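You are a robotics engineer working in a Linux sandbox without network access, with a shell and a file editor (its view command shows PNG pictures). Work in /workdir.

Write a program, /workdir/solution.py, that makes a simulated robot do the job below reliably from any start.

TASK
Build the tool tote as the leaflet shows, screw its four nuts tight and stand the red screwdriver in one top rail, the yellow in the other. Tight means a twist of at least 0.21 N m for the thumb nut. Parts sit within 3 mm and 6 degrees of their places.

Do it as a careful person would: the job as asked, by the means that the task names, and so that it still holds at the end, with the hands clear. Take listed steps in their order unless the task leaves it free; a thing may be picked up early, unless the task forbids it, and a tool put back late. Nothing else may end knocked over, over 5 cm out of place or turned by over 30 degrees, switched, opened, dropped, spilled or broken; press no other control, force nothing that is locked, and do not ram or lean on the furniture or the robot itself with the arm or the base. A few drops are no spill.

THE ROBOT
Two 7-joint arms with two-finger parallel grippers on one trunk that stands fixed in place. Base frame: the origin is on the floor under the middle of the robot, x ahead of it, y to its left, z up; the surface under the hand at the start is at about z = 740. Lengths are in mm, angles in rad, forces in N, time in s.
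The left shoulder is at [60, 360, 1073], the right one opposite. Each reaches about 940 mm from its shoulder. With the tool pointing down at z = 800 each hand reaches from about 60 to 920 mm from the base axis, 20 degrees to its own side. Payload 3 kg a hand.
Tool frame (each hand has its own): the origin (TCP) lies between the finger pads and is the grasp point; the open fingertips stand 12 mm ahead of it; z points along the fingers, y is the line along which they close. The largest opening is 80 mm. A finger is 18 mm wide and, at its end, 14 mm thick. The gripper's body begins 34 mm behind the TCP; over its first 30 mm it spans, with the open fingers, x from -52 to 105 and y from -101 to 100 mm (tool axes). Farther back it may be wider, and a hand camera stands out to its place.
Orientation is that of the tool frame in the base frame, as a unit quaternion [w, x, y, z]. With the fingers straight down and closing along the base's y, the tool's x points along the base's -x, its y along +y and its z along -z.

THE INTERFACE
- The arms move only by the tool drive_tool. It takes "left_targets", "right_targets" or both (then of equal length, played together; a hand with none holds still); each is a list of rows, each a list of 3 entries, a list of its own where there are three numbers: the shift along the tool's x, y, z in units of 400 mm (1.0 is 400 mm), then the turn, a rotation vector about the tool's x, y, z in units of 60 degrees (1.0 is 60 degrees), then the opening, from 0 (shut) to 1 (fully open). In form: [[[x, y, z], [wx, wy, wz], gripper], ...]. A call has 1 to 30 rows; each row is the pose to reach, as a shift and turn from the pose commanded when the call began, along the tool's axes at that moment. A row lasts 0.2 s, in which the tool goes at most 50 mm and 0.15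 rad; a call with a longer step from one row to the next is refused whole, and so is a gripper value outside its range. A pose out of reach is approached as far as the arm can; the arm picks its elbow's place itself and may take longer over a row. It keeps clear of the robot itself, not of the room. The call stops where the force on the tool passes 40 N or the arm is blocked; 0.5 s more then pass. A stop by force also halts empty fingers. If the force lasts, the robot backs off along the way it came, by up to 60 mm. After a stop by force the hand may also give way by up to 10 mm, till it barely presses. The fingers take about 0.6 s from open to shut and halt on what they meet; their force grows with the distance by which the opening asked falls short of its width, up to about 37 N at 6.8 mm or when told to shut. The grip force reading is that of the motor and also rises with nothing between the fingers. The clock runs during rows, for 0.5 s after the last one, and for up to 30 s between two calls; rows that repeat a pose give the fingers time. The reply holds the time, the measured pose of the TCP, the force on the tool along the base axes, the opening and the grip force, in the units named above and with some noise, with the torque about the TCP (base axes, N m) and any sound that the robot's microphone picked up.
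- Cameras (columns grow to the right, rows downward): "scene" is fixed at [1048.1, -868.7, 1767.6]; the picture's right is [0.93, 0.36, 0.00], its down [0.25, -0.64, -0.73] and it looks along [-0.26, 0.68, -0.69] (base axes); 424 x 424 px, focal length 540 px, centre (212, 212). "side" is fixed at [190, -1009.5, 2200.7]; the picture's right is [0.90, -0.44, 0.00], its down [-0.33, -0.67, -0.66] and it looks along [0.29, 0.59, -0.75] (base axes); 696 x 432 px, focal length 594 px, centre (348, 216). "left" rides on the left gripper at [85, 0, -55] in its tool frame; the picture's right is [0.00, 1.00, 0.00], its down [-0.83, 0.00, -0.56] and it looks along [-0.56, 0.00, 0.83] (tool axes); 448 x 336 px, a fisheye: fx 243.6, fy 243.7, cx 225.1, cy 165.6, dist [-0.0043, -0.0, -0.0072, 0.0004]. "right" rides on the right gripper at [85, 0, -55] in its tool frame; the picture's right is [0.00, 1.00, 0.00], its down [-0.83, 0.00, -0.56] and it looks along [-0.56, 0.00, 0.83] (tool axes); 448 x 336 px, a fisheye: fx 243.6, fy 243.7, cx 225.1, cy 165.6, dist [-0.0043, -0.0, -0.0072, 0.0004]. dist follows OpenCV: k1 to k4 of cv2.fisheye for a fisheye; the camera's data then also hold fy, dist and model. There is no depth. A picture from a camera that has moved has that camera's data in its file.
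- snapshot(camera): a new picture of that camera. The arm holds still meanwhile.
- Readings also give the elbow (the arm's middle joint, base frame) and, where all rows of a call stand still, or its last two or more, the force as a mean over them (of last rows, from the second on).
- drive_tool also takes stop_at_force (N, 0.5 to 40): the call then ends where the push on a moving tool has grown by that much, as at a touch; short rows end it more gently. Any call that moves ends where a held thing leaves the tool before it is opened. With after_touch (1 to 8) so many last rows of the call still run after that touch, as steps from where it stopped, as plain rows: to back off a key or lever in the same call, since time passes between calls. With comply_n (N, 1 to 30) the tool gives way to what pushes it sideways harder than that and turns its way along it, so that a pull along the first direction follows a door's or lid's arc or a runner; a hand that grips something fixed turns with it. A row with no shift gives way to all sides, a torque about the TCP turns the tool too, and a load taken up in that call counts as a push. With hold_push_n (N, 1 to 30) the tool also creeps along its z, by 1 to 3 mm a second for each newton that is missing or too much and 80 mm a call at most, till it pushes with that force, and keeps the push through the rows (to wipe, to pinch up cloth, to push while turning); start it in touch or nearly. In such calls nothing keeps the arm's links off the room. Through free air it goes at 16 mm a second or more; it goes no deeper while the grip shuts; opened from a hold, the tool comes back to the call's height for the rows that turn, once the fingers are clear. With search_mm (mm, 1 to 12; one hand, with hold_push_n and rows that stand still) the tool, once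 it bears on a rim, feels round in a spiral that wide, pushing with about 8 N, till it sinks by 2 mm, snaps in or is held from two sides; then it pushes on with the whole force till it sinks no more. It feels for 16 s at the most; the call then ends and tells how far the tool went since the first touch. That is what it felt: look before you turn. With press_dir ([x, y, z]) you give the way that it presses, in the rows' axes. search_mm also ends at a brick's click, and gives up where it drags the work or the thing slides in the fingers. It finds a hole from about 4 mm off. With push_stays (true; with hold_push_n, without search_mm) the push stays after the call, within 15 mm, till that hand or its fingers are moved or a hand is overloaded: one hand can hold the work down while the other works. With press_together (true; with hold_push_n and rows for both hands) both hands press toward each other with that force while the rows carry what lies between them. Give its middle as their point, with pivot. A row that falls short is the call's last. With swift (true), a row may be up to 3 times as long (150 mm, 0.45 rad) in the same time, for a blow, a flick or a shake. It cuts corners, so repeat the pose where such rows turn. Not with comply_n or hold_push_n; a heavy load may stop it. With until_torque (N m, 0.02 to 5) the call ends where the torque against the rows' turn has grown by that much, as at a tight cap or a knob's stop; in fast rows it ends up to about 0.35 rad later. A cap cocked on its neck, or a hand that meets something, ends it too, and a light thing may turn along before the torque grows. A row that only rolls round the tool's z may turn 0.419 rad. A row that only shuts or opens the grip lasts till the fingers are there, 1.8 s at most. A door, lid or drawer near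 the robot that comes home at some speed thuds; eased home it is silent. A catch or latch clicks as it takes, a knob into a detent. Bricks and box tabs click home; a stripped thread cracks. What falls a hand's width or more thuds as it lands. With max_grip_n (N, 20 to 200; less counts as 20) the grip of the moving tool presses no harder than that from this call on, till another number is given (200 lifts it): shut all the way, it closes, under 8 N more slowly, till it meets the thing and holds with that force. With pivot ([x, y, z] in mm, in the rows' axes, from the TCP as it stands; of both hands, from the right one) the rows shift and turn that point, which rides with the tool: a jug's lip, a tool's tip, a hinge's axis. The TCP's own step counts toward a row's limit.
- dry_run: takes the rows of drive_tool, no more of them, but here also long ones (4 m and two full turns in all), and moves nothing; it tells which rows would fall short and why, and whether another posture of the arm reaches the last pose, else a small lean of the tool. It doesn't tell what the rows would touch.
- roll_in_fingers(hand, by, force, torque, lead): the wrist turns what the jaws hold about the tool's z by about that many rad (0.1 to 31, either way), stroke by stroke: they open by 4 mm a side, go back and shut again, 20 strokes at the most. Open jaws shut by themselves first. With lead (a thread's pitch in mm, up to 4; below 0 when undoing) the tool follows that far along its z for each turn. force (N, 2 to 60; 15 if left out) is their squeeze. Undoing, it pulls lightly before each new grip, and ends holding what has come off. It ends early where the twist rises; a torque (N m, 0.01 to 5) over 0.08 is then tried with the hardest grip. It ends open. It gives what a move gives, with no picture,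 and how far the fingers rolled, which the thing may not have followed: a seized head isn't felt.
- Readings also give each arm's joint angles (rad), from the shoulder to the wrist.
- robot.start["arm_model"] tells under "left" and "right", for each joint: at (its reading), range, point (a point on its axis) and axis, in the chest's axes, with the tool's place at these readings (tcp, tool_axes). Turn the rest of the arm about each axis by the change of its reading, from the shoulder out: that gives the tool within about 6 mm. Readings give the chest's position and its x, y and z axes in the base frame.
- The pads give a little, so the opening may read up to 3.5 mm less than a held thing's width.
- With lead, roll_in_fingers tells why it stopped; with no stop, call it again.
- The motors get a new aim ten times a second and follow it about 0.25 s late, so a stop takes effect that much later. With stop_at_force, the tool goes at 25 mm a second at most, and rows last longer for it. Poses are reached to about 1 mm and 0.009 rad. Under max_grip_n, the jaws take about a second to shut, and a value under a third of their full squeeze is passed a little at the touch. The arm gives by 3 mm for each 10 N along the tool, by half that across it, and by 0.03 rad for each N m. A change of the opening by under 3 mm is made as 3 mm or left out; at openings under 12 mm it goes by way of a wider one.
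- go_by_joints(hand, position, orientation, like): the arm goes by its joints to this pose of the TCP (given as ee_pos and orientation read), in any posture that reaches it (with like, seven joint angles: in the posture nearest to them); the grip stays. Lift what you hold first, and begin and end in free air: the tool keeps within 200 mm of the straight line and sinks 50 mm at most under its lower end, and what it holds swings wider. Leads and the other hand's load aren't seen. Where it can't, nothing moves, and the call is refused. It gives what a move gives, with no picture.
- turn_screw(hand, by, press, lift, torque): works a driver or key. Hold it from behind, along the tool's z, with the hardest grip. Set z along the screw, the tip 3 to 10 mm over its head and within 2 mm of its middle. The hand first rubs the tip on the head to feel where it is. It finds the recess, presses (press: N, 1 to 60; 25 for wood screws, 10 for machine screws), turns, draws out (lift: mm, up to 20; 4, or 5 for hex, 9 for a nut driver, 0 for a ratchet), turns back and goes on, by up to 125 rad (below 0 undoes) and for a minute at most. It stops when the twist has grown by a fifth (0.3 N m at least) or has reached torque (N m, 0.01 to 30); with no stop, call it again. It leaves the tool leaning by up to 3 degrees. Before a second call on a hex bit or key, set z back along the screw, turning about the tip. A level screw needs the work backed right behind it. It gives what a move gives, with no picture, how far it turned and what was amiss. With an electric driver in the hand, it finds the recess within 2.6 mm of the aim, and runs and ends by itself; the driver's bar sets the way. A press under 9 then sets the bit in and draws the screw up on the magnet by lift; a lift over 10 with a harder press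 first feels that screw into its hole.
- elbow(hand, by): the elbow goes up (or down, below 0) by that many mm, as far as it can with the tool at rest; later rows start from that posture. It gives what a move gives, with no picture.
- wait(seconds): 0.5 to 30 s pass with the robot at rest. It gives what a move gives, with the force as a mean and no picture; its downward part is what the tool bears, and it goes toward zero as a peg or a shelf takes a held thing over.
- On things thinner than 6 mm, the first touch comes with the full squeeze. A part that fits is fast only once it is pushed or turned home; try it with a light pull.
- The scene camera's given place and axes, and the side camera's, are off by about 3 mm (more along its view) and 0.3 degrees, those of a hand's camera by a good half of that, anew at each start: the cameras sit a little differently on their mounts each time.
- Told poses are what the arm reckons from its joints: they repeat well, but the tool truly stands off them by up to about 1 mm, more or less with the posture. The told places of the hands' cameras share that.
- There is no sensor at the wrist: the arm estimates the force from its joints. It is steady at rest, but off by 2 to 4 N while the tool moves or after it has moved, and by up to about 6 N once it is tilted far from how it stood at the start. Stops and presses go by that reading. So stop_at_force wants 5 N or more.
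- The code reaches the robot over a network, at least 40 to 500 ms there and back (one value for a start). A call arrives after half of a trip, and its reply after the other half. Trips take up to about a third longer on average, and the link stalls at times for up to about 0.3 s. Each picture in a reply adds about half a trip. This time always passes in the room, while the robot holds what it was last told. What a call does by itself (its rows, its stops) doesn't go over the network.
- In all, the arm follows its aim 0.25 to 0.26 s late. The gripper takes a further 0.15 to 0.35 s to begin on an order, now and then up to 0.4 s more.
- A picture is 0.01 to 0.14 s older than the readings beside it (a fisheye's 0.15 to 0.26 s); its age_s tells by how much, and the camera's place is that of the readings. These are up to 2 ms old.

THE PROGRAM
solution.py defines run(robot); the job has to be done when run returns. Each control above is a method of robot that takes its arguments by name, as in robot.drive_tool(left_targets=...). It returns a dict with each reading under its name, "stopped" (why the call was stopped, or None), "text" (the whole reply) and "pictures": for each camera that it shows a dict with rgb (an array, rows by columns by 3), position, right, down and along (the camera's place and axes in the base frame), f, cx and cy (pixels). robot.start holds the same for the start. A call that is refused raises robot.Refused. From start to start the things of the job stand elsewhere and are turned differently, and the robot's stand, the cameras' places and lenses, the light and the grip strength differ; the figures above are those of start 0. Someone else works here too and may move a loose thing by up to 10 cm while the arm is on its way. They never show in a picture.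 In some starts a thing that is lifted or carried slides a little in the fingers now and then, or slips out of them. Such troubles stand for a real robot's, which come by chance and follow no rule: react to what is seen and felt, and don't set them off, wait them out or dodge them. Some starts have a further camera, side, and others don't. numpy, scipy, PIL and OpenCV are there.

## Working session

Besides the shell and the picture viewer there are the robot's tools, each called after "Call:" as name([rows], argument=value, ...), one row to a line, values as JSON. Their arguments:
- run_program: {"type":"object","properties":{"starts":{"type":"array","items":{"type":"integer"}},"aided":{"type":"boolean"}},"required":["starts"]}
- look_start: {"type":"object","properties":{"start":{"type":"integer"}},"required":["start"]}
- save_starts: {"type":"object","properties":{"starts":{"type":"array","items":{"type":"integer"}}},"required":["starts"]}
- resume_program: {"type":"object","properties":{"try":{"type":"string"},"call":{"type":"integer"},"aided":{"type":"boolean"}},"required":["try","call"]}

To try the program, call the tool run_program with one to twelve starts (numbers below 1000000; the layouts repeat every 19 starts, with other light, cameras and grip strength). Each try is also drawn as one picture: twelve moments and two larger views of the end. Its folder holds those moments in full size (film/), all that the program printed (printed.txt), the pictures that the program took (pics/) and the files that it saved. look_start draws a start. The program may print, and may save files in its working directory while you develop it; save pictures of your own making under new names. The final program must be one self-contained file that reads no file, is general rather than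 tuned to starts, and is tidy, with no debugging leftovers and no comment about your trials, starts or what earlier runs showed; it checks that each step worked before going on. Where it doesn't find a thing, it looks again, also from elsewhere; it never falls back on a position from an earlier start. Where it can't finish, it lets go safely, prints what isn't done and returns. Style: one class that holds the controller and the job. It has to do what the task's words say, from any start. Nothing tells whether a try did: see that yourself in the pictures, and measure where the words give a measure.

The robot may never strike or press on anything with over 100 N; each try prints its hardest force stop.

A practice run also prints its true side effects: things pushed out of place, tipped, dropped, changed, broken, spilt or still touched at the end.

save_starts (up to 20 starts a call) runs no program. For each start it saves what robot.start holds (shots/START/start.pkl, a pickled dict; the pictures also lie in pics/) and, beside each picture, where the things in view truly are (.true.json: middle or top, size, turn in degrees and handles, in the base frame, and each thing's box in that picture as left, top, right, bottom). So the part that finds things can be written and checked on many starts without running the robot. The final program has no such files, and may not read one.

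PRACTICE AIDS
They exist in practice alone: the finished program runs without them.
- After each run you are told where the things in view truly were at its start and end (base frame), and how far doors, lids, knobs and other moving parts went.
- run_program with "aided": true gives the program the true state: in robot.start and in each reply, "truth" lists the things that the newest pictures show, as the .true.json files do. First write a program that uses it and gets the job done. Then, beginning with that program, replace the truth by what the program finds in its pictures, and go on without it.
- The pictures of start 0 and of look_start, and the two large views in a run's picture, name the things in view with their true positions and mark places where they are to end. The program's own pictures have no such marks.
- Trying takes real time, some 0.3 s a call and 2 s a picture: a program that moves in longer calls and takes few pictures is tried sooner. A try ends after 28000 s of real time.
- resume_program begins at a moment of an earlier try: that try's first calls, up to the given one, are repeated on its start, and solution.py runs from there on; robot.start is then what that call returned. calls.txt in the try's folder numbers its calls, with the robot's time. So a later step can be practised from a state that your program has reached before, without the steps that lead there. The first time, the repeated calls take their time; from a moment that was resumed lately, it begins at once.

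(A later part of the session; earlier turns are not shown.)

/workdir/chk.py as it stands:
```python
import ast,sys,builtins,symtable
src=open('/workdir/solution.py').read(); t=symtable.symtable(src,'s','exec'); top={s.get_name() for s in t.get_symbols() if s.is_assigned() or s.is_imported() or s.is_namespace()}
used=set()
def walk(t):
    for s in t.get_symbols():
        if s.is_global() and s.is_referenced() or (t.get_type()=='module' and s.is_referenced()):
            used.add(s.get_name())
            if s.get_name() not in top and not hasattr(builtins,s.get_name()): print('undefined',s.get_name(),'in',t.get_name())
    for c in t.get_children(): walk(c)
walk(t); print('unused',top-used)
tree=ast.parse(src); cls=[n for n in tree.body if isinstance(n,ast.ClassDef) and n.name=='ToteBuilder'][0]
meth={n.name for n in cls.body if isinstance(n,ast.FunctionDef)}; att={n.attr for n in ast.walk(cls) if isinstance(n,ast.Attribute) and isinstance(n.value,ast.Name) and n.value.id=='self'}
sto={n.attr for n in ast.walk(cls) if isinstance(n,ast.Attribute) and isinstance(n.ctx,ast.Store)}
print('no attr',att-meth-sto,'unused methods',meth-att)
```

```bash
cd /workdir; cat x/full.txt x/quick.txt > x/tmp.txt; ./mk.sh x/tmp.txt; python chk.py; cp -r src x/src_c8; cat src/80_job.py src/70_nuts.py
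```

```text
2252 solution.py
unused {'grasps', 'side_grasps', 'run'}
no attr set() unused methods {'build', '__init__'}
    # ------------------------------------------------------------ the steps of the leaflet

    def bring_floor(self):
        """Do the next thing that leads to the floor lying where both hands can work on it, with room around.

        Tells whether there was anything to do.
        """
        if self.drag is None and self.site_cost(self.floor) > (8 if self.drags < 3 else 25):
            self.drag = self.plan_drag()
            if not self.drag and self.site_cost(self.floor) > 25:
                raise Trouble("the floor can't be brought within reach")
        route = self.drag.route if self.drag else [self.floor]
        parts = [p for p in self.small() if self.misplaced(p, route)]
        if self.clear_way(parts, route):
            return True
        shut = [] if self.drag or self.drags > 3 else [test for test in map(self.shut_out, parts) if test(self.floor)]
        freeing = shut and self.plan_drag(parts)
        if freeing and not all(test(freeing.route[-1]) for test in shut):
            self.drag = freeing
        elif parts and self.drag and not self.drag.wary:
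            self.drag = self.plan_drag(parts) or self.drag
            self.drag.wary = True
        elif self.block_home is not None:
            self.return_block(self.kept_free(route))
        elif self.drag:
            drag, self.drag, self.drags, self.pulled_for = self.drag, None, self.drags + 1, []
            self.drag_floor(drag)
        else:
            self.sited = not self.wanted("post")
            return False
        return True

    def go_on_with(self, hand):
        """Take the part in a hand to a free spot, or else to its seat; by way of the other hand if it is held the wrong way."""
        part, keep_off = self.held[hand], self.kept_free([self.floor])
        part.pose = self.tcp(hand) @ part.grasp

        def onward(part, hold):
            aside = part.kind in SMALL and (self.plan_aside(part, keep_off, lambda p: self.handy(p, keep_off), hold)
                                            or self.plan_aside(part, NOTHING, lambda p: True, hold))
            return aside or part.kind == self.due() and self.plan_seat(part, hold)

        move = onward(part, Hold(hand, inv(part.grasp), 0, 0))
        if move and hasattr(move, "seat"):
            (self.set_nut if part.kind == "nut" else self.put_in)(move)
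        elif move:
            self.set_down(hand, move.place)
        else:
            plan = self.plan_hand_over(hand, onward)
            if not plan:
                raise Trouble(f"a {KINDS[part.kind].name} is held the wrong way")
            self.hand_over(hand, plan)

    def rescue(self, part):
        """Take up a part that has fallen over, or make room for that. Tells whether anything could be done."""
        keep_off, ways = self.kept_free([self.floor]), GRASPS[part.kind] + SIDE_GRASPS[part.kind]

        def direct(p):
            move = self.plan_aside(p, keep_off, lambda q: self.handy(q, keep_off)) if p.kind in SMALL else self.plan_seat(p)
            return move and move.cost < 16 and move

        def passed_on(p):
            holds = sorted(self.holds(p, self.cloud(p), ways=ways), key=lambda h: h.cost + h.cramp - (h.hand == "left"))
            return next((hold for hold in holds[:30] if any(takings(p.kind, hold.grasp))), None)

        def free(p):
            return any(hold.cramp < 1.8 for turn in guises(p) for hold in self.holds(p, self.cloud(p), ways=turned(turn, ways)))

        for test, turn in itertools.product((direct, passed_on), guises(part)):
            hold = self.if_at(part, part.pose @ turn, test)
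            if hold:
                self.pick(SimpleNamespace(part=part, hand=hold.hand, grasp=turn @ hold.grasp))
                part.grasp = part.grasp @ turn
                return True
        return any(self.clear_around(part, keep_off, turned(turn, ways)) for turn in guises(part)) or self.slide(part, free)

    def step(self):
        """Do the next thing that is due. Tells whether there was one."""
        for hand in filter(self.held.get, HANDS):
            self.go_on_with(hand)
            return True
        for nut in self.built:
            if not nut.fast:
                self.come_to_nut(nut)
                return True
        if any(fallen(part.pose) and self.rescue(part) for part in self.loose):
            return True
        kind = self.due()
        if not kind:
            return False
        parts = [p for p in self.loose if p.kind == kind]
        move = min(filter(None, map(self.plan_seat, parts)), default=None,
                   key=lambda m: m.cost + apart(m.part.pose, SITE) / 200)
        keep_off = self.kept_free([self.floor])
        easy_post = kind == "post" and move and move.cost < 4
        if len(self.built) > 1 and not self.sited and not easy_post and self.bring_floor():
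            return True
        if kind in DRIVERS and self.block_home is not None:
            self.return_block(keep_off)
        elif move:
            (self.set_nut if kind == "nut" else self.put_in)(move)
        elif not (kind in SMALL and self.put_aside(parts, keep_off, self.plan_seat)
                  or self.make_room(parts, keep_off, self.plan_seat)):
            raise Trouble(f"a {KINDS[kind].name} can't be brought to its place")
        return True

    def take_stock(self):
        """Get the hands clear and find out anew where everything is."""
        suspect = self.aim.get(self.busy)
        if all(self.held.values()):
            self.let_go(self.busy)
        for hand in HANDS:
            self.back_off(hand)
        for hand in sorted(HANDS, key=lambda h: h == self.busy) if self.busy else ():
            self.go_home(hand)
        self.drag, self.sited = None, self.sited and len(self.wanted("short")) < 2
        self.survey(suspect)

    def leave(self):
        """Put back what is still in a hand, and take the hands away."""
        for hand, part in self.held.items():
            try:
                if part:
                    T = raised(part.origin, 30) @ inv(part.grasp)
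                    self.travel(hand, T if self.reaches(hand, T) and T[2, 2] < -0.5 else self.home(hand))
                    self.feel(hand, raised(self.aim[hand], TABLE - self.aim[hand][2, 3]), 6)
                    self.let_go(hand)
                self.back_off(hand)
                self.go_home(hand)
            except (Trouble, self.robot.Refused) as trouble:
                print(f"While leaving: {trouble}.")

    def build(self):
        """Do the job. After any trouble, take stock and go on from there, as long as the work advances."""
        troubles, idle, lost = 0, 0, True
        while troubles < 5 and idle < 25:
            before = sum(p.fast for p in self.built)
            try:
                if lost:
                    self.take_stock()
                lost = False
                checkpoint(self)
                if not self.step():
                    break
            except (Trouble, ValueError, self.robot.Refused) as trouble:
                print(f"Taking stock again: {trouble}.")
                log("TROUBLE", trouble, ">".join(f.name for f in traceback.extract_tb(trouble.__traceback__)))
                troubles, lost = troubles + 1, True
            troubles, idle = (0, 0) if sum(p.fast for p in self.built) > before else (troubles, idle + 1)
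        self.leave()
        self.built = [p for p in self.built if p.fast]
        undone = [f"{len(self.wanted(kind))} x {info.name}" for kind, info in KINDS.items() if self.wanted(kind)]
        print("Not done: " + ", ".join(undone) + "." if undone else "The tote is built.")


def run(robot):
    ToteBuilder(robot).build()
    # ------------------------------------------------------------ the nuts

    def swing(self, hand, seat):
        """Where the hand has most room to turn a nut: its yaw from the floor's, and the angle clockwise from there."""
        spot, cloud = carry(self.floor @ seat, (0, 0, NUT_GRIP)), above(self.cloud(), TABLE + ROD_TOP + 16)
        middle = self.bearing(hand, spot) - SIDE[hand] * WRIST_MIDDLE
        runs = itertools.groupby(middle + np.arange(156, -157, -3),
                                 lambda yaw: self.room(hand, tool(spot, yaw), NUT_GAPE, cloud) > 6)
        yaws = max((list(run) for free, run in runs if free), key=len, default=[])
        if len(yaws) < 8 or posture(self.shoulder[hand], tool(spot)).stretch < 1:
            raise Trouble("there is no room to turn a thumb nut")
        return yaws[0] - yaw_of(self.floor), min(yaws[0] - yaws[-1], 150.0)

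    def set_nut(self, move):
        """Take a nut, put it on the tip of its rod and give it a first turn under a light push."""
        hand = move.hand
        first, swing = self.swing(hand, move.seat)
        log("swing", first, swing)
        seat = tool(carry(move.seat, move.grasp[:3, 3]), first) @ inv(move.grasp)
        self.bring_over(move, seat)
        for spread in (3, 1, 1):
            goal = self.line_up(hand, seat, KINDS["nut"].entry + 4, spread)
            self.feel(hand, goal, 5)
            self.drive(hand, [self.aim[hand]] * 5, hold_push_n=5)
            log("height nut", round(self.over(hand, goal), 1))
            if self.over(hand, goal) > THREAD + 0.8:
                self.drive(hand, [self.aim[hand]] * 3, hold_push_n=5, search_mm=4)
                log("height nut", round(self.over(hand, goal), 1))
            if self.over(hand, goal) < THREAD + 0.8:
                break
            self.move(hand, raised(self.aim[hand], 10), step=5, rest=2)
        else:
            raise Trouble("a thumb nut does not go onto its rod")
        self.drive(hand, rolled(self.aim[hand], swing, 8), hold_push_n=5)
        self.held[hand] = None
        self.grip(hand, NUT_GAPE)
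        self.aim[hand] = self.tcp(hand)
        self.built.append(SimpleNamespace(kind="nut", seat=raised(seat, THREAD - swing / 360), fast=False))
        self.tighten(hand, self.built[-1], first, swing)

    def come_to_nut(self, nut):
        """Take up the turning of a nut that is on its rod."""
        spot = carry(self.floor @ nut.seat, (0, 0, NUT_GRIP))
        hand = max(HANDS, key=lambda h: posture(self.shoulder[h], tool(spot)).stretch)
        first, swing = self.swing(hand, nut.seat)
        grasp = tool(carry(nut.seat, (0, 0, NUT_GRIP + 1)), first)
        self.opening[hand] = NUT_GAPE
        self.travel(hand, raised(self.floor @ grasp, 50), rest=2)
        self.floor = self.tote_in(self.look(hand), 4)
        self.move(hand, raised(self.floor @ grasp, 25), step=15)
        if self.feel(hand, self.floor @ grasp, 8):
            raise Trouble("the fingers met something on the way to a thumb nut")
        self.tighten(hand, nut, first, swing)

    def sight_nut(self, hand, nut):
        """See that a nut is as far down its rod as its turns should have taken it."""
        view = self.look(hand)
        self.floor = self.tote_in(view, 2)
        T, quality, _ = fit(SHAPES["nut"], self.floor @ nut.seat, [view], (0.15, 0.15, 2, 0.3, 0.3, 0),
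                            [(self.tote(), self.floor)])
        log("nut", round(nut.seat[2, 3] - RAIL_TOP, 2), round((inv(self.floor) @ T)[2, 3] - RAIL_TOP, 2), round(quality, 2))
        if quality < 0.35 or (inv(self.floor @ nut.seat) @ T)[2, 3] > 2:
            raise Trouble("a thumb nut does not go down its rod")

    def tighten(self, hand, nut, first, swing):
        """Turn a nut stroke by stroke, slowly at the end, till it is down and has stood up to the torque twice running."""
        stops, left = 0, 360 * (nut.seat[2, 3] - RAIL_TOP)
        for stroke in itertools.count():
            if stroke % 6 == 0:
                self.sight_nut(hand, nut)
            start, yaw = yaw_of(self.floor) + first, heading(self.aim[hand])
            centred = tool(carry(self.floor @ nut.seat, (0, 0, NUT_GRIP)), yaw)
            back = [self.aim[hand], centred] + rolled(centred, wrap(yaw - start + 90) - 90, 23)
            self.drive(hand, back + back[-1:] * 2, openings=[NUT_GAPE] * (len(back) + 1) + [0])
            if not 2 * NUT_R - 4 < self.width(hand) < 2 * NUT_R + 2.5:
                raise Trouble("the fingers did not close on a thumb nut")
            tight = float(np.clip(PAD_TORQUE * self.now[hand + "_grip_force"], *TIGHT))
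            angle, step, torque = (min(swing, 50), 6, tight) if stops or left < 75 else (min(swing, left - 50), 23, 0.45)
            stopped = self.drive(hand, rolled(self.aim[hand], angle, step), until_torque=torque)
            stops = stops + 1 if stopped else 0
            left -= wrap(start - heading(self.tcp(hand)) - 90) + 90
            log("stroke", stroke, round(left), stops)
            if stops > 1 and left < -30 or stops > 4 or left < -500:       # at the last, the pads have long been slipping
                break
            nut.seat[2, 3] = RAIL_TOP + max(left, 0) / 360
        nut.seat[2, 3] = RAIL_TOP
        self.let_go(hand)
        self.sight_nut(hand, nut)
        nut.fast = True
```

Call:
run_program(starts=[39,42,43,47,54,58,59,60,61,62], aided=true)

```text
start 39: the program ran to its end; ended at 1169 s after 521 calls; force stops 0; side effects: none; picture: runs/022_start39/film.png
truly, at the start (base frame, mm): tote floor middle [730.0, 50.0, 793.0], turned -90.0 degrees; slotted corner post middle [873.0, -6.0, 777.0], turned -22.0 degrees; slotted corner post middle [588.0, -264.0, 777.0], turned 173.0 degrees; slotted corner post middle [605.0, -75.0, 777.0], turned 81.0 degrees; slotted corner post middle [824.0, -373.0, 777.0], turned 2.0 degrees; long side board middle [722.0, 360.0, 781.0], turned -99.0 degrees; short end board middle [586.0, 311.0, 781.0], turned -99.0 degrees; notched divider middle [648.0, 299.0, 783.0], turned -99.0 degrees; long side board middle [784.0, 350.0, 781.0], turned -99.0 degrees; short end board middle [609.0, 449.0, 781.0], turned -99.0 degrees; notched divider middle [671.0, 441.0, 783.0], turned -99.0 degrees; handle board middle [846.0, 340.0, 820.0], turned -99.0 degrees; top rail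 middle [757.0, -147.0, 745.0], turned -87.0 degrees; short screwdriver middle [942.0, -349.0, 812.0], turned -102.0 degrees; top rail middle [779.0, -276.0, 745.0], turned -93.0 degrees; short screwdriver middle [960.0, -264.0, 812.0], turned -102.0 degrees
truly, at the end (base frame, mm): tote floor middle [730.0, 50.0, 793.0], turned -90.0 degrees; slotted corner post middle [873.0, -6.0, 777.0], turned -22.0 degrees; slotted corner post middle [600.0, 88.0, 755.0], turned 175.0 degrees; slotted corner post middle [605.0, -75.0, 777.0], turned 81.0 degrees; slotted corner post middle [824.0, -373.0, 777.0], turned 2.0 degrees; long side board middle [722.0, 360.0, 781.0], turned -99.0 degrees; short end board middle [586.0, 311.0, 781.0], turned -99.0 degrees; notched divider middle [648.0, 299.0, 783.0], turned -99.0 degrees; long side board middle [784.0, 350.0, 781.0], turned -99.0 degrees; short end board middle [609.0, 449.0, 781.0], turned -99.0 degrees; notched divider middle [671.0, 441.0, 783.0], turned -99.0 degrees; handle board middle [846.0, 340.0, 820.0], turned -99.0 degrees; top rail middle [757.0, -147.0, 745.0], turned -87.0 degrees; short screwdriver middle [942.0, -349.0, 812.0], turned -102.0 degrees; top rail middle [779.0, -276.0, 745.0], turned -93.0 degrees; short screwdriver middle [960.0, -264.0, 812.0], turned -102.0 degrees

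start 42: the program ran to its end; ended at 1137 s after 649 calls; force stops 0; side effects: none; picture: runs/022_start42/film.png
truly, at the start (base frame, mm): tote floor middle [754.0, 63.0, 793.0], turned 11.0 degrees; slotted corner post middle [576.0, -373.0, 777.0], turned -108.0 degrees; slotted corner post middle [716.0, -361.0, 777.0], turned -43.0 degrees; slotted corner post middle [604.0, -237.0, 777.0], turned 97.0 degrees; slotted corner post middle [808.0, -94.0, 777.0], turned 13.0 degrees; long side board middle [737.0, 348.0, 781.0], turned -99.0 degrees; short end board middle [602.0, 298.0, 781.0], turned -99.0 degrees; notched divider middle [664.0, 287.0, 783.0], turned -99.0 degrees; long side board middle [799.0, 338.0, 781.0], turned -99.0 degrees; short end board middle [623.0, 437.0, 781.0], turned -99.0 degrees; notched divider middle [686.0, 429.0, 783.0], turned -99.0 degrees; handle board middle [861.0, 329.0, 820.0], turned -99.0 degrees; top rail middle [555.0, -51.0, 745.0], turned -180.0 degrees; short screwdriver middle [858.0, -337.0, 812.0], turned -100.0 degrees; top rail middle [712.0, -220.0, 745.0], turned -135.0 degrees; short screwdriver middle [874.0, -250.0, 812.0], turned -100.0 degrees
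truly, at the end (base frame, mm): tote floor middle [638.0, -34.0, 793.0], turned 87.0 degrees; slotted corner post middle [584.0, 83.0, 791.0], turned -93.0 degrees; slotted corner post middle [704.0, 77.0, 791.0], turned -3.0 degrees; slotted corner post middle [692.0, -152.0, 791.0], turned 177.0 degrees; slotted corner post middle [572.0, -146.0, 791.0], turned 88.0 degrees; long side board middle [578.0, -31.0, 793.0], turned -93.0 degrees; short end board middle [633.0, -149.0, 793.0], turned 177.0 degrees; notched divider middle [640.0, -5.0, 791.0], turned 177.0 degrees; long side board middle [698.0, -37.0, 793.0], turned -93.0 degrees; short end board middle [644.0, 80.0, 793.0], turned 177.0 degrees; notched divider middle [637.0, -64.0, 791.0], turned 177.0 degrees; handle board middle [638.0, -35.0, 828.0], turned 87.0 degrees; top rail middle [632.0, -138.0, 833.0], turned -93.0 degrees; short screwdriver middle [633.0, -133.0, 845.0], turned -58.0 degrees; top rail middle [644.0, 69.0, 833.0], turned 87.0 degrees; short screwdriver middle [644.0, 64.0, 845.0], turned -103.0 degrees

start 43: the program ran to its end; ended at 1569 s after 785 calls; force stops 0; side effects: none; picture: runs/022_start43/film.png
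truly, at the start (base frame, mm): tote floor middle [790.0, 95.0, 793.0], turned 93.0 degrees; slotted corner post middle [618.0, -79.0, 777.0], turned -35.0 degrees; slotted corner post middle [632.0, 31.0, 777.0], turned 164.0 degrees; slotted corner post middle [637.0, -257.0, 777.0], turned 117.0 degrees; slotted corner post middle [717.0, -250.0, 777.0], turned -78.0 degrees; long side board middle [722.0, 425.0, 781.0], turned -88.0 degrees; short end board middle [597.0, 352.0, 781.0], turned -88.0 degrees; notched divider middle [661.0, 352.0, 783.0], turned -88.0 degrees; long side board middle [785.0, 427.0, 781.0], turned -88.0 degrees; short end board middle [594.0, 492.0, 781.0], turned -88.0 degrees; notched divider middle [657.0, 496.0, 783.0], turned -88.0 degrees; handle board middle [848.0, 429.0, 820.0], turned -88.0 degrees; top rail middle [762.0, -92.0, 745.0], turned 89.0 degrees; short screwdriver middle [889.0, -263.0, 812.0], turned -97.0 degrees; top rail middle [763.0, -172.0, 745.0], turned -90.0 degrees; short screwdriver middle [899.0, -176.0, 812.0], turned -97.0 degrees
truly, at the end (base frame, mm): tote floor middle [637.0, 13.0, 793.0], turned 97.0 degrees; slotted corner post middle [592.0, -108.0, 791.0], turned 8.0 degrees; slotted corner post middle [563.0, 120.0, 791.0], turned 97.0 degrees; slotted corner post middle [712.0, -93.0, 791.0], turned -173.0 degrees; slotted corner post middle [682.0, 135.0, 791.0], turned -83.0 degrees; long side board middle [697.0, 22.0, 793.0], turned -83.0 degrees; short end board middle [622.0, 127.0, 793.0], turned -173.0 degrees; notched divider middle [634.0, 43.0, 791.0], turned -173.0 degrees; long side board middle [578.0, 7.0, 793.0], turned 97.0 degrees; short end board middle [652.0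, -100.0, 793.0], turned -173.0 degrees; notched divider middle [641.0, -16.0, 791.0], turned -173.0 degrees; handle board middle [637.0, 13.0, 828.0], turned -83.0 degrees; top rail middle [625.0, 117.0, 833.0], turned 97.0 degrees; short screwdriver middle [650.0, -85.0, 845.0], turned -44.0 degrees; top rail middle [650.0, -90.0, 833.0], turned -83.0 degrees; short screwdriver middle [626.0, 112.0, 845.0], turned -119.0 degrees

start 47: the program ran to its end; ended at 1797 s after 845 calls; force stops 0; side effects: none; picture: runs/022_start47/film.png
truly, at the start (base frame, mm): tote floor middle [737.0, 170.0, 793.0], turned -17.0 degrees; slotted corner post middle [669.0, 13.0, 777.0], turned -82.0 degrees; slotted corner post middle [654.0, -226.0, 777.0], turned -80.0 degrees; slotted corner post middle [588.0, -165.0, 777.0], turned -130.0 degrees; slotted corner post middle [755.0, -360.0, 777.0], turned 58.0 degrees; long side board middle [714.0, 475.0, 781.0], turned -98.0 degrees; short end board middle [579.0, 423.0, 781.0], turned -98.0 degrees; notched divider middle [641.0, 412.0, 783.0], turned -98.0 degrees; long side board middle [776.0, 467.0, 781.0], turned -98.0 degrees; short end board middle [598.0, 562.0, 781.0], turned -98.0 degrees; notched divider middle [661.0, 555.0, 783.0], turned -98.0 degrees; handle board middle [839.0, 458.0, 820.0], turned -98.0 degrees; top rail middle [847.0, -51.0, 745.0], turned 87.0 degrees; short screwdriver middle [801.0, -287.0, 812.0], turned -82.0 degrees; top rail middle [667.0, -92.0, 745.0], turned -94.0 degrees; short screwdriver middle [789.0, -201.0, 812.0], turned -82.0 degrees
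truly, at the end (base frame, mm): tote floor middle [616.0, 3.0, 793.0], turned 88.0 degrees; slotted corner post middle [673.0, -114.0, 791.0], turned -2.0 degrees; slotted corner post middle [680.0, 116.0, 791.0], turned -2.0 degrees; slotted corner post middle [553.0, -110.0, 791.0], turned 0.0 degrees; slotted corner post middle [559.0, 119.0, 791.0], turned -2.0 degrees; long side board middle [677.0, 1.0, 793.0], turned -92.0 degrees; short end board middle [614.0, -111.0, 793.0], turned 178.0 degrees; notched divider middle [617.0, 33.0, 791.0], turned 179.0 degrees; long side board middle [556.0, 5.0, 793.0], turned 88.0 degrees; short end board middle [619.0, 117.0, 793.0], turned 178.0 degrees; notched divider middle [615.0, -26.0, 791.0], turned 178.0 degrees; handle board middle [616.0, 4.0, 828.0], turned -92.0 degrees; top rail middle [620.0, 107.0, 833.0], turned 88.0 degrees; short screwdriver middle [619.0, 101.0, 845.0], turned -52.0 degrees; top rail middle [614.0, -101.0, 833.0], turned -92.0 degrees; short screwdriver middle [614.0, -96.0, 845.0], turned -9.0 degrees

start 54: the program ran to its end; ended at 1354 s after 675 calls; force stops 0; side effects: none; picture: runs/022_start54/film.png
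truly, at the start (base frame, mm): tote floor middle [705.0, 59.0, 793.0], turned 14.0 degrees; slotted corner post middle [593.0, -344.0, 777.0], turned -168.0 degrees; slotted corner post middle [577.0, -216.0, 777.0], turned -6.0 degrees; slotted corner post middle [679.0, -443.0, 777.0], turned 164.0 degrees; slotted corner post middle [618.0, -137.0, 777.0], turned 64.0 degrees; long side board middle [710.0, 360.0, 781.0], turned -94.0 degrees; short end board middle [580.0, 298.0, 781.0], turned -94.0 degrees; notched divider middle [643.0, 292.0, 783.0], turned -94.0 degrees; long side board middle [773.0, 356.0, 781.0], turned -94.0 degrees; short end board middle [589.0, 438.0, 781.0], turned -94.0 degrees; notched divider middle [652.0, 436.0, 783.0], turned -94.0 degrees; handle board middle [836.0, 352.0, 820.0], turned -94.0 degrees; top rail middle [749.0, -115.0, 745.0], turned 89.0 degrees; short screwdriver middle [929.0, -311.0, 812.0], turned -90.0 degrees; top rail middle [715.0, -250.0, 745.0], turned 145.0 degrees; short screwdriver middle [929.0, -223.0, 812.0], turned -90.0 degrees
truly, at the end (base frame, mm): tote floor middle [639.0, -11.0, 793.0], turned 86.0 degrees; slotted corner post middle [588.0, 109.0, 791.0], turned 176.0 degrees; slotted corner post middle [691.0, -129.0, 791.0], turned 86.0 degrees; slotted corner post middle [707.0, 100.0, 791.0], turned 177.0 degrees; slotted corner post middle [571.0, -120.0, 791.0], turned 86.0 degrees; long side board middle [700.0, -14.0, 793.0], turned -94.0 degrees; short end board middle [647.0, 104.0, 793.0], turned -5.0 degrees; notched divider middle [642.0, 19.0, 791.0], turned -4.0 degrees; long side board middle [580.0, -5.0, 793.0], turned 86.0 degrees; short end board middle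 [630.0, -124.0, 793.0], turned -4.0 degrees; notched divider middle [637.0, -40.0, 791.0], turned 176.0 degrees; handle board middle [639.0, -10.0, 828.0], turned -94.0 degrees; top rail middle [631.0, -114.0, 833.0], turned -94.0 degrees; short screwdriver middle [646.0, 89.0, 845.0], turned -64.0 degrees; top rail middle [647.0, 94.0, 833.0], turned 86.0 degrees; short screwdriver middle [632.0, -109.0, 845.0], turned -4.0 degrees

start 58: the program ran to its end; ended at 1990 s after 971 calls; force stops 0; side effects: none; picture: runs/022_start58/film.png
truly, at the start (base frame, mm): tote floor middle [730.0, 50.0, 793.0], turned -90.0 degrees; slotted corner post middle [873.0, -6.0, 777.0], turned -22.0 degrees; slotted corner post middle [588.0, -264.0, 777.0], turned 173.0 degrees; slotted corner post middle [605.0, -75.0, 777.0], turned 81.0 degrees; slotted corner post middle [824.0, -373.0, 777.0], turned 2.0 degrees; long side board middle [722.0, 360.0, 781.0], turned -99.0 degrees; short end board middle [586.0, 311.0, 781.0], turned -99.0 degrees; notched divider middle [648.0, 299.0, 783.0], turned -99.0 degrees; long side board middle [784.0, 350.0, 781.0], turned -99.0 degrees; short end board middle [609.0, 449.0, 781.0], turned -99.0 degrees; notched divider middle [671.0, 441.0, 783.0], turned -99.0 degrees; handle board middle [846.0, 340.0, 820.0], turned -99.0 degrees; top rail middle [757.0, -147.0, 745.0], turned -87.0 degrees; short screwdriver middle [942.0, -349.0, 812.0], turned -102.0 degrees; top rail middle [779.0, -276.0, 745.0], turned -93.0 degrees; short screwdriver middle [960.0, -264.0, 812.0], turned -102.0 degrees
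truly, at the end (base frame, mm): tote floor middle [652.0, -48.0, 793.0], turned -98.0 degrees; slotted corner post middle [727.0, 57.0, 791.0], turned -98.0 degrees; slotted corner post middle [577.0, -154.0, 791.0], turned 171.0 degrees; slotted corner post middle [609.0, 74.0, 791.0], turned 81.0 degrees; slotted corner post middle [696.0, -171.0, 791.0], turned 83.0 degrees; long side board middle [711.0, -57.0, 793.0], turned -98.0 degrees; short end board middle [637.0, -162.0, 793.0], turned 172.0 degrees; notched divider middle [648.0, -78.0, 791.0], turned 172.0 degrees; long side board middle [593.0, -40.0, 793.0], turned 82.0 degrees; short end board middle [668.0, 65.0, 793.0], turned 172.0 degrees; notched divider middle [656.0, -19.0, 791.0], turned 172.0 degrees; handle board middle [779.0, 202.0, 819.0], turned -99.0 degrees; top rail middle [659.0, -348.0, 745.0], turned -120.0 degrees; short screwdriver middle [942.0, -349.0, 812.0], turned -102.0 degrees; top rail middle [779.0, -276.0, 745.0], turned -93.0 degrees; short screwdriver middle [960.0, -264.0, 812.0], turned -102.0 degrees

start 59: the program ran to its end; ended at 972 s after 535 calls; force stops 0; side effects: none; picture: runs/022_start59/film.png
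truly, at the start (base frame, mm): tote floor middle [815.0, 77.0, 793.0], turned 96.0 degrees; slotted corner post middle [652.0, 104.0, 777.0], turned 80.0 degrees; slotted corner post middle [610.0, 24.0, 777.0], turned 129.0 degrees; slotted corner post middle [650.0, -73.0, 777.0], turned -15.0 degrees; slotted corner post middle [638.0, -421.0, 777.0], turned 25.0 degrees; long side board middle [707.0, 398.0, 781.0], turned -81.0 degrees; short end board middle [593.0, 310.0, 781.0], turned -81.0 degrees; notched divider middle [656.0, 317.0, 783.0], turned -81.0 degrees; long side board middle [770.0, 408.0, 781.0], turned -81.0 degrees; short end board middle [572.0, 448.0, 781.0], turned -81.0 degrees; notched divider middle [634.0, 460.0, 783.0], turned -81.0 degrees; handle board middle [832.0, 417.0, 820.0], turned -81.0 degrees; top rail middle [665.0, -166.0, 745.0], turned 90.0 degrees; short screwdriver middle [876.0, -301.0, 812.0], turned -91.0 degrees; top rail middle [719.0, -238.0, 745.0], turned -91.0 degrees; short screwdriver middle [878.0, -213.0, 812.0], turned -91.0 degrees
truly, at the end (base frame, mm): tote floor middle [636.0, -33.0, 793.0], turned 88.0 degrees; slotted corner post middle [691.0, -150.0, 791.0], turned 88.0 degrees; slotted corner post middle [581.0, 85.0, 791.0], turned 87.0 degrees; slotted corner post middle [572.0, -145.0, 791.0], turned 0.0 degrees; slotted corner post middle [701.0, 80.0, 791.0], turned 88.0 degrees; long side board middle [696.0, -35.0, 793.0], turned -93.0 degrees; short end board middle [632.0, -147.0, 793.0], turned -2.0 degrees; notched divider middle [638.0, -3.0, 791.0], turned -2.0 degrees; long side board middle [576.0, -31.0, 793.0], turned -92.0 degrees; short end board middle [640.0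, 82.0, 793.0], turned -2.0 degrees; notched divider middle [635.0, -63.0, 791.0], turned -2.0 degrees; handle board middle [832.0, 417.0, 820.0], turned -81.0 degrees; top rail middle [768.0, -408.0, 745.0], turned 120.0 degrees; short screwdriver middle [876.0, -301.0, 812.0], turned -91.0 degrees; top rail middle [719.0, -238.0, 745.0], turned -91.0 degrees; short screwdriver middle [878.0, -213.0, 812.0], turned -91.0 degrees

start 60: the program ran to its end; ended at 630 s after 333 calls; force stops 0; side effects: none; picture: runs/022_start60/film.png
truly, at the start (base frame, mm): tote floor middle [720.0, 44.0, 793.0], turned 175.0 degrees; slotted corner post middle [552.0, -130.0, 777.0], turned -17.0 degrees; slotted corner post middle [801.0, -295.0, 777.0], turned -92.0 degrees; slotted corner post middle [884.0, -86.0, 777.0], turned 32.0 degrees; slotted corner post middle [758.0, -88.0, 777.0], turned 106.0 degrees; long side board middle [722.0, 360.0, 781.0], turned -92.0 degrees; short end board middle [594.0, 294.0, 781.0], turned -92.0 degrees; notched divider middle [657.0, 290.0, 783.0], turned -92.0 degrees; long side board middle [785.0, 358.0, 781.0], turned -92.0 degrees; short end board middle [598.0, 434.0, 781.0], turned -92.0 degrees; notched divider middle [661.0, 434.0, 783.0], turned -92.0 degrees; handle board middle [848.0, 356.0, 820.0], turned -92.0 degrees; top rail middle [722.0, -150.0, 745.0], turned 91.0 degrees; short screwdriver middle [882.0, -384.0, 812.0], turned -92.0 degrees; top rail middle [746.0, -220.0, 745.0], turned -89.0 degrees; short screwdriver middle [886.0, -296.0, 812.0], turned -92.0 degrees
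truly, at the end (base frame, mm): tote floor middle [654.0, -39.0, 793.0], turned 101.0 degrees; slotted corner post middle [691.0, 85.0, 791.0], turned -81.0 degrees; slotted corner post middle [617.0, -164.0, 791.0], turned -79.0 degrees; slotted corner post middle [912.0, -62.0, 755.0], turned -61.0 degrees; slotted corner post middle [573.0, 62.0, 791.0], turned 11.0 degrees; long side board middle [722.0, 360.0, 781.0], turned -92.0 degrees; short end board middle [594.0, 294.0, 781.0], turned -92.0 degrees; notched divider middle [657.0, 290.0, 783.0], turned -92.0 degrees; long side board middle [785.0, 358.0, 781.0], turned -92.0 degrees; short end board middle [598.0, 434.0, 781.0], turned -92.0 degrees; notched divider middle [661.0, 434.0, 783.0], turned -92.0 degrees; handle board middle [848.0, 356.0, 820.0], turned -92.0 degrees; top rail middle [636.0, -350.0, 745.0], turned 120.0 degrees; short screwdriver middle [882.0, -384.0, 812.0], turned -92.0 degrees; top rail middle [746.0, -220.0, 745.0], turned -89.0 degrees; short screwdriver middle [886.0, -296.0, 812.0], turned -92.0 degrees

start 61: the program ran to its end; ended at 1243 s after 669 calls; force stops 0; side effects: none; picture: runs/022_start61/film.png
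truly, at the start (base frame, mm): tote floor middle [754.0, 63.0, 793.0], turned 11.0 degrees; slotted corner post middle [576.0, -373.0, 777.0], turned -108.0 degrees; slotted corner post middle [716.0, -361.0, 777.0], turned -43.0 degrees; slotted corner post middle [604.0, -237.0, 777.0], turned 97.0 degrees; slotted corner post middle [808.0, -94.0, 777.0], turned 13.0 degrees; long side board middle [737.0, 348.0, 781.0], turned -99.0 degrees; short end board middle [602.0, 298.0, 781.0], turned -99.0 degrees; notched divider middle [664.0, 287.0, 783.0], turned -99.0 degrees; long side board middle [799.0, 338.0, 781.0], turned -99.0 degrees; short end board middle [623.0, 437.0, 781.0], turned -99.0 degrees; notched divider middle [686.0, 429.0, 783.0], turned -99.0 degrees; handle board middle [861.0, 329.0, 820.0], turned -99.0 degrees; top rail middle [555.0, -51.0, 745.0], turned -180.0 degrees; short screwdriver middle [858.0, -337.0, 812.0], turned -100.0 degrees; top rail middle [712.0, -220.0, 745.0], turned -135.0 degrees; short screwdriver middle [874.0, -250.0, 812.0], turned -100.0 degrees
truly, at the end (base frame, mm): tote floor middle [637.0, -30.0, 793.0], turned 87.0 degrees; slotted corner post middle [582.0, 88.0, 791.0], turned -92.0 degrees; slotted corner post middle [702.0, 83.0, 791.0], turned -3.0 degrees; slotted corner post middle [572.0, -142.0, 791.0], turned 177.0 degrees; slotted corner post middle [692.0, -147.0, 791.0], turned 87.0 degrees; long side board middle [696.0, -32.0, 793.0], turned -92.0 degrees; short end board middle [641.0, 85.0, 793.0], turned 178.0 degrees; notched divider middle [636.0, -59.0, 791.0], turned 177.0 degrees; long side board middle [577.0, -27.0, 793.0], turned -93.0 degrees; short end board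 middle [633.0, -144.0, 793.0], turned 178.0 degrees; notched divider middle [638.0, 1.0, 791.0], turned 177.0 degrees; handle board middle [637.0, -29.0, 828.0], turned 88.0 degrees; top rail middle [633.0, -133.0, 833.0], turned -92.0 degrees; short screwdriver middle [633.0, -128.0, 845.0], turned -58.0 degrees; top rail middle [642.0, 75.0, 833.0], turned 88.0 degrees; short screwdriver middle [642.0, 69.0, 845.0], turned -102.0 degrees

start 62: the program ran to its end; ended at 1622 s after 747 calls; force stops 0; side effects: none; picture: runs/022_start62/film.png
truly, at the start (base frame, mm): tote floor middle [790.0, 95.0, 793.0], turned 93.0 degrees; slotted corner post middle [618.0, -79.0, 777.0], turned -35.0 degrees; slotted corner post middle [632.0, 31.0, 777.0], turned 164.0 degrees; slotted corner post middle [637.0, -257.0, 777.0], turned 117.0 degrees; slotted corner post middle [717.0, -250.0, 777.0], turned -78.0 degrees; long side board middle [722.0, 425.0, 781.0], turned -88.0 degrees; short end board middle [597.0, 352.0, 781.0], turned -88.0 degrees; notched divider middle [661.0, 352.0, 783.0], turned -88.0 degrees; long side board middle [785.0, 427.0, 781.0], turned -88.0 degrees; short end board middle [594.0, 492.0, 781.0], turned -88.0 degrees; notched divider middle [657.0, 496.0, 783.0], turned -88.0 degrees; handle board middle [848.0, 429.0, 820.0], turned -88.0 degrees; top rail middle [762.0, -92.0, 745.0], turned 89.0 degrees; short screwdriver middle [889.0, -263.0, 812.0], turned -97.0 degrees; top rail middle [763.0, -172.0, 745.0], turned -90.0 degrees; short screwdriver middle [899.0, -176.0, 812.0], turned -97.0 degrees
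truly, at the end (base frame, mm): tote floor middle [637.0, 5.0, 793.0], turned 97.0 degrees; slotted corner post middle [591.0, -117.0, 791.0], turned 8.0 degrees; slotted corner post middle [564.0, 111.0, 791.0], turned 97.0 degrees; slotted corner post middle [710.0, -103.0, 791.0], turned -173.0 degrees; slotted corner post middle [684.0, 125.0, 791.0], turned -83.0 degrees; long side board middle [578.0, -3.0, 793.0], turned -84.0 degrees; short end board middle [650.0, -110.0, 793.0], turned -173.0 degrees; notched divider middle [634.0, 34.0, 791.0], turned -173.0 degrees; long side board middle [697.0, 11.0, 793.0], turned 97.0 degrees; short end board middle [625.0, 118.0, 793.0], turned -173.0 degrees; notched divider middle [640.0, -25.0, 791.0], turned -173.0 degrees; handle board middle [637.0, 5.0, 828.0], turned -84.0 degrees; top rail middle [625.0, 107.0, 833.0], turned 97.0 degrees; short screwdriver middle [625.0, 102.0, 845.0], turned 180.0 degrees; top rail middle [650.0, -99.0, 833.0], turned -83.0 degrees; short screwdriver middle [649.0, -94.0, 845.0], turned -15.0 degrees
```

```bash
cd /workdir; ./tr.sh 22; cat tr.sh bt.sh lg.sh
```

```text
## 39 Not done: 4 x corner post, 2 x short board, 2 x long b
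  ck0 t=100.3 b0 #64 a corner post slipped out of the fingers put_in>bring_over>travel>drive>check_grip
  ck2 t=247.3 b0 #129 the right arm did not get where it was sent go_on_with>hand_over>travel>drive
  ck2 t=247.3 b0 #257 the right arm did not get where it was sent take_stock>survey>sweep>look_from>travel>drive
  ck2 t=247.3 b0 #388 not all parts can be found take_stock>survey
  ck3 t=1154.2 b0 #517 a corner post is not where it was <genexpr>>rescue>pick>take_hold>come_to>sight
## 42 The tote is built.
## 43 The tote is built.
  ck18 t=864.2 b11 #447 the fingers did not close on a top rail put_in>bring_over>pick>take_hold
  ck21 t=1047.0 b13 #593 a thumb nut does not go down its rod set_nut>_tighten>tighten>sight_nut
## 47 The tote is built.
  ck0 t=113.5 b0 #63 a corner post slipped out of the fingers put_in>bring_over>pick>move>drive>check_grip
  ck3 t=298.8 b2 #140 a top rail is not where it was bring_floor>clear_way>put_aside>pick>take_hold>come_to>sight
  ck25 t=1482.5 b16 #711 a thumb nut slipped out of the fingers put_aside>set_down>travel>drive>check_grip
## 54 The tote is built.
  ck2 t=200.7 b2 #97 a top rail is not where it was bring_floor>clear_way>put_aside>pick>take_hold>come_to>sight
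## 58 Not done: 1 x handle board, 2 x top rail, 4 x thumb nu
  ck13 t=456.6 b4 #253 a thumb nut slipped out of the fingers bring_floor>clear_way>put_aside>set_down>travel>drive>check_grip
  ck21 t=835.6 b10 #483 a handle board slipped out of the fingers put_in>bring_over>travel>drive>check_grip
  ck21 t=835.6 b10 #597 not all parts can be found take_stock>survey+++
## 59 Not done: 1 x handle board, 2 x top rail, 4 x thumb nu
  ck14 t=643.5 b10 #366 a handle board is not where it was put_in>bring_over>pick>take_hold>come_to>sight++++
## 60 Not done: 1 x corner post, 2 x short board, 2 x long b
  ck6 t=263.1 b3 #157 a corner post slipped out of the fingers bring_floor>clear_way>put_aside>set_down>travel>drive>check_grip
  ck7 t=330.6 b3 #203 a corner post slipped out of the fingers put_in>bring_over>travel>drive>check_grip
  ck8 t=441.3 b3 #245 a corner post can't be brought to its place step++
## 61 The tote is built.
## 62 The tote is built.
  ck4 t=311.3 b2 #132 a top rail is not where it was bring_floor>clear_way>make_room><genexpr>>slide>come_to>sight
#!/bin/bash
# tr.sh RUN : troubles per start
for d in $(printf 'runs/%03d_start*' $1); do echo "## ${d#*start} $(grep -E '^PRINT (Not|The)' $d/log.txt | cut -c7-60)"; awk '/^== ck/{ck=$2" "$5" b"$7} /^  #[0-9]+ t=/{n=$1; last=$0} /^(TROUBLE|CRASH)/{sub(/TROUBLE /,""); sub(/build>/,""); sub(/step>/,""); s=$0; if (s==p) printf "+"; else printf "%s  %s %s %s", (p?"\n":""), ck, n, s; p=s} END{if(p) print ""}' $d/log.txt | cut -c1-170; done
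#!/bin/bash
# bt.sh RUN START PATTERN N [K]: N lines before the K-th trouble that matches
f=$(printf 'runs/%03d_start%d/log.txt' $1 $2)
n=$(grep -n "^TROUBLE.*$3" $f | sed -n "${5:-1}p" | cut -d: -f1)
sed -n "$((n-$4-1)),$((n-2))p" $f | sed -e 's/  #/#/' -e 's/ drive / /' -e 's/stopped in row \([0-9]*\) (\w* hand): the force on the tool changed by as much.*/STOP r\1/' -e 's/ T=\[[^]]*\]//' -e 's/, /,/g' -e 's/  */ /g' | cut -c1-150
#!/bin/bash
# lg.sh RUN START FROM_PATTERN [NLINES] : compact log
f=$(printf 'runs/%03d_start%d/log.txt' $1 $2)
grep -A${4:-40} -m1 -- "$3" $f | sed -e 's/  #/#/' -e 's/ drive / /' -e 's/stopped in row \([0-9]*\) (\w* hand): the force on the tool changed by as much.*/STOP r\1/' -e 's/ T=\[[^]]*\]//' -e 's/, /,/g' | cut -c1-${5:-170}
```

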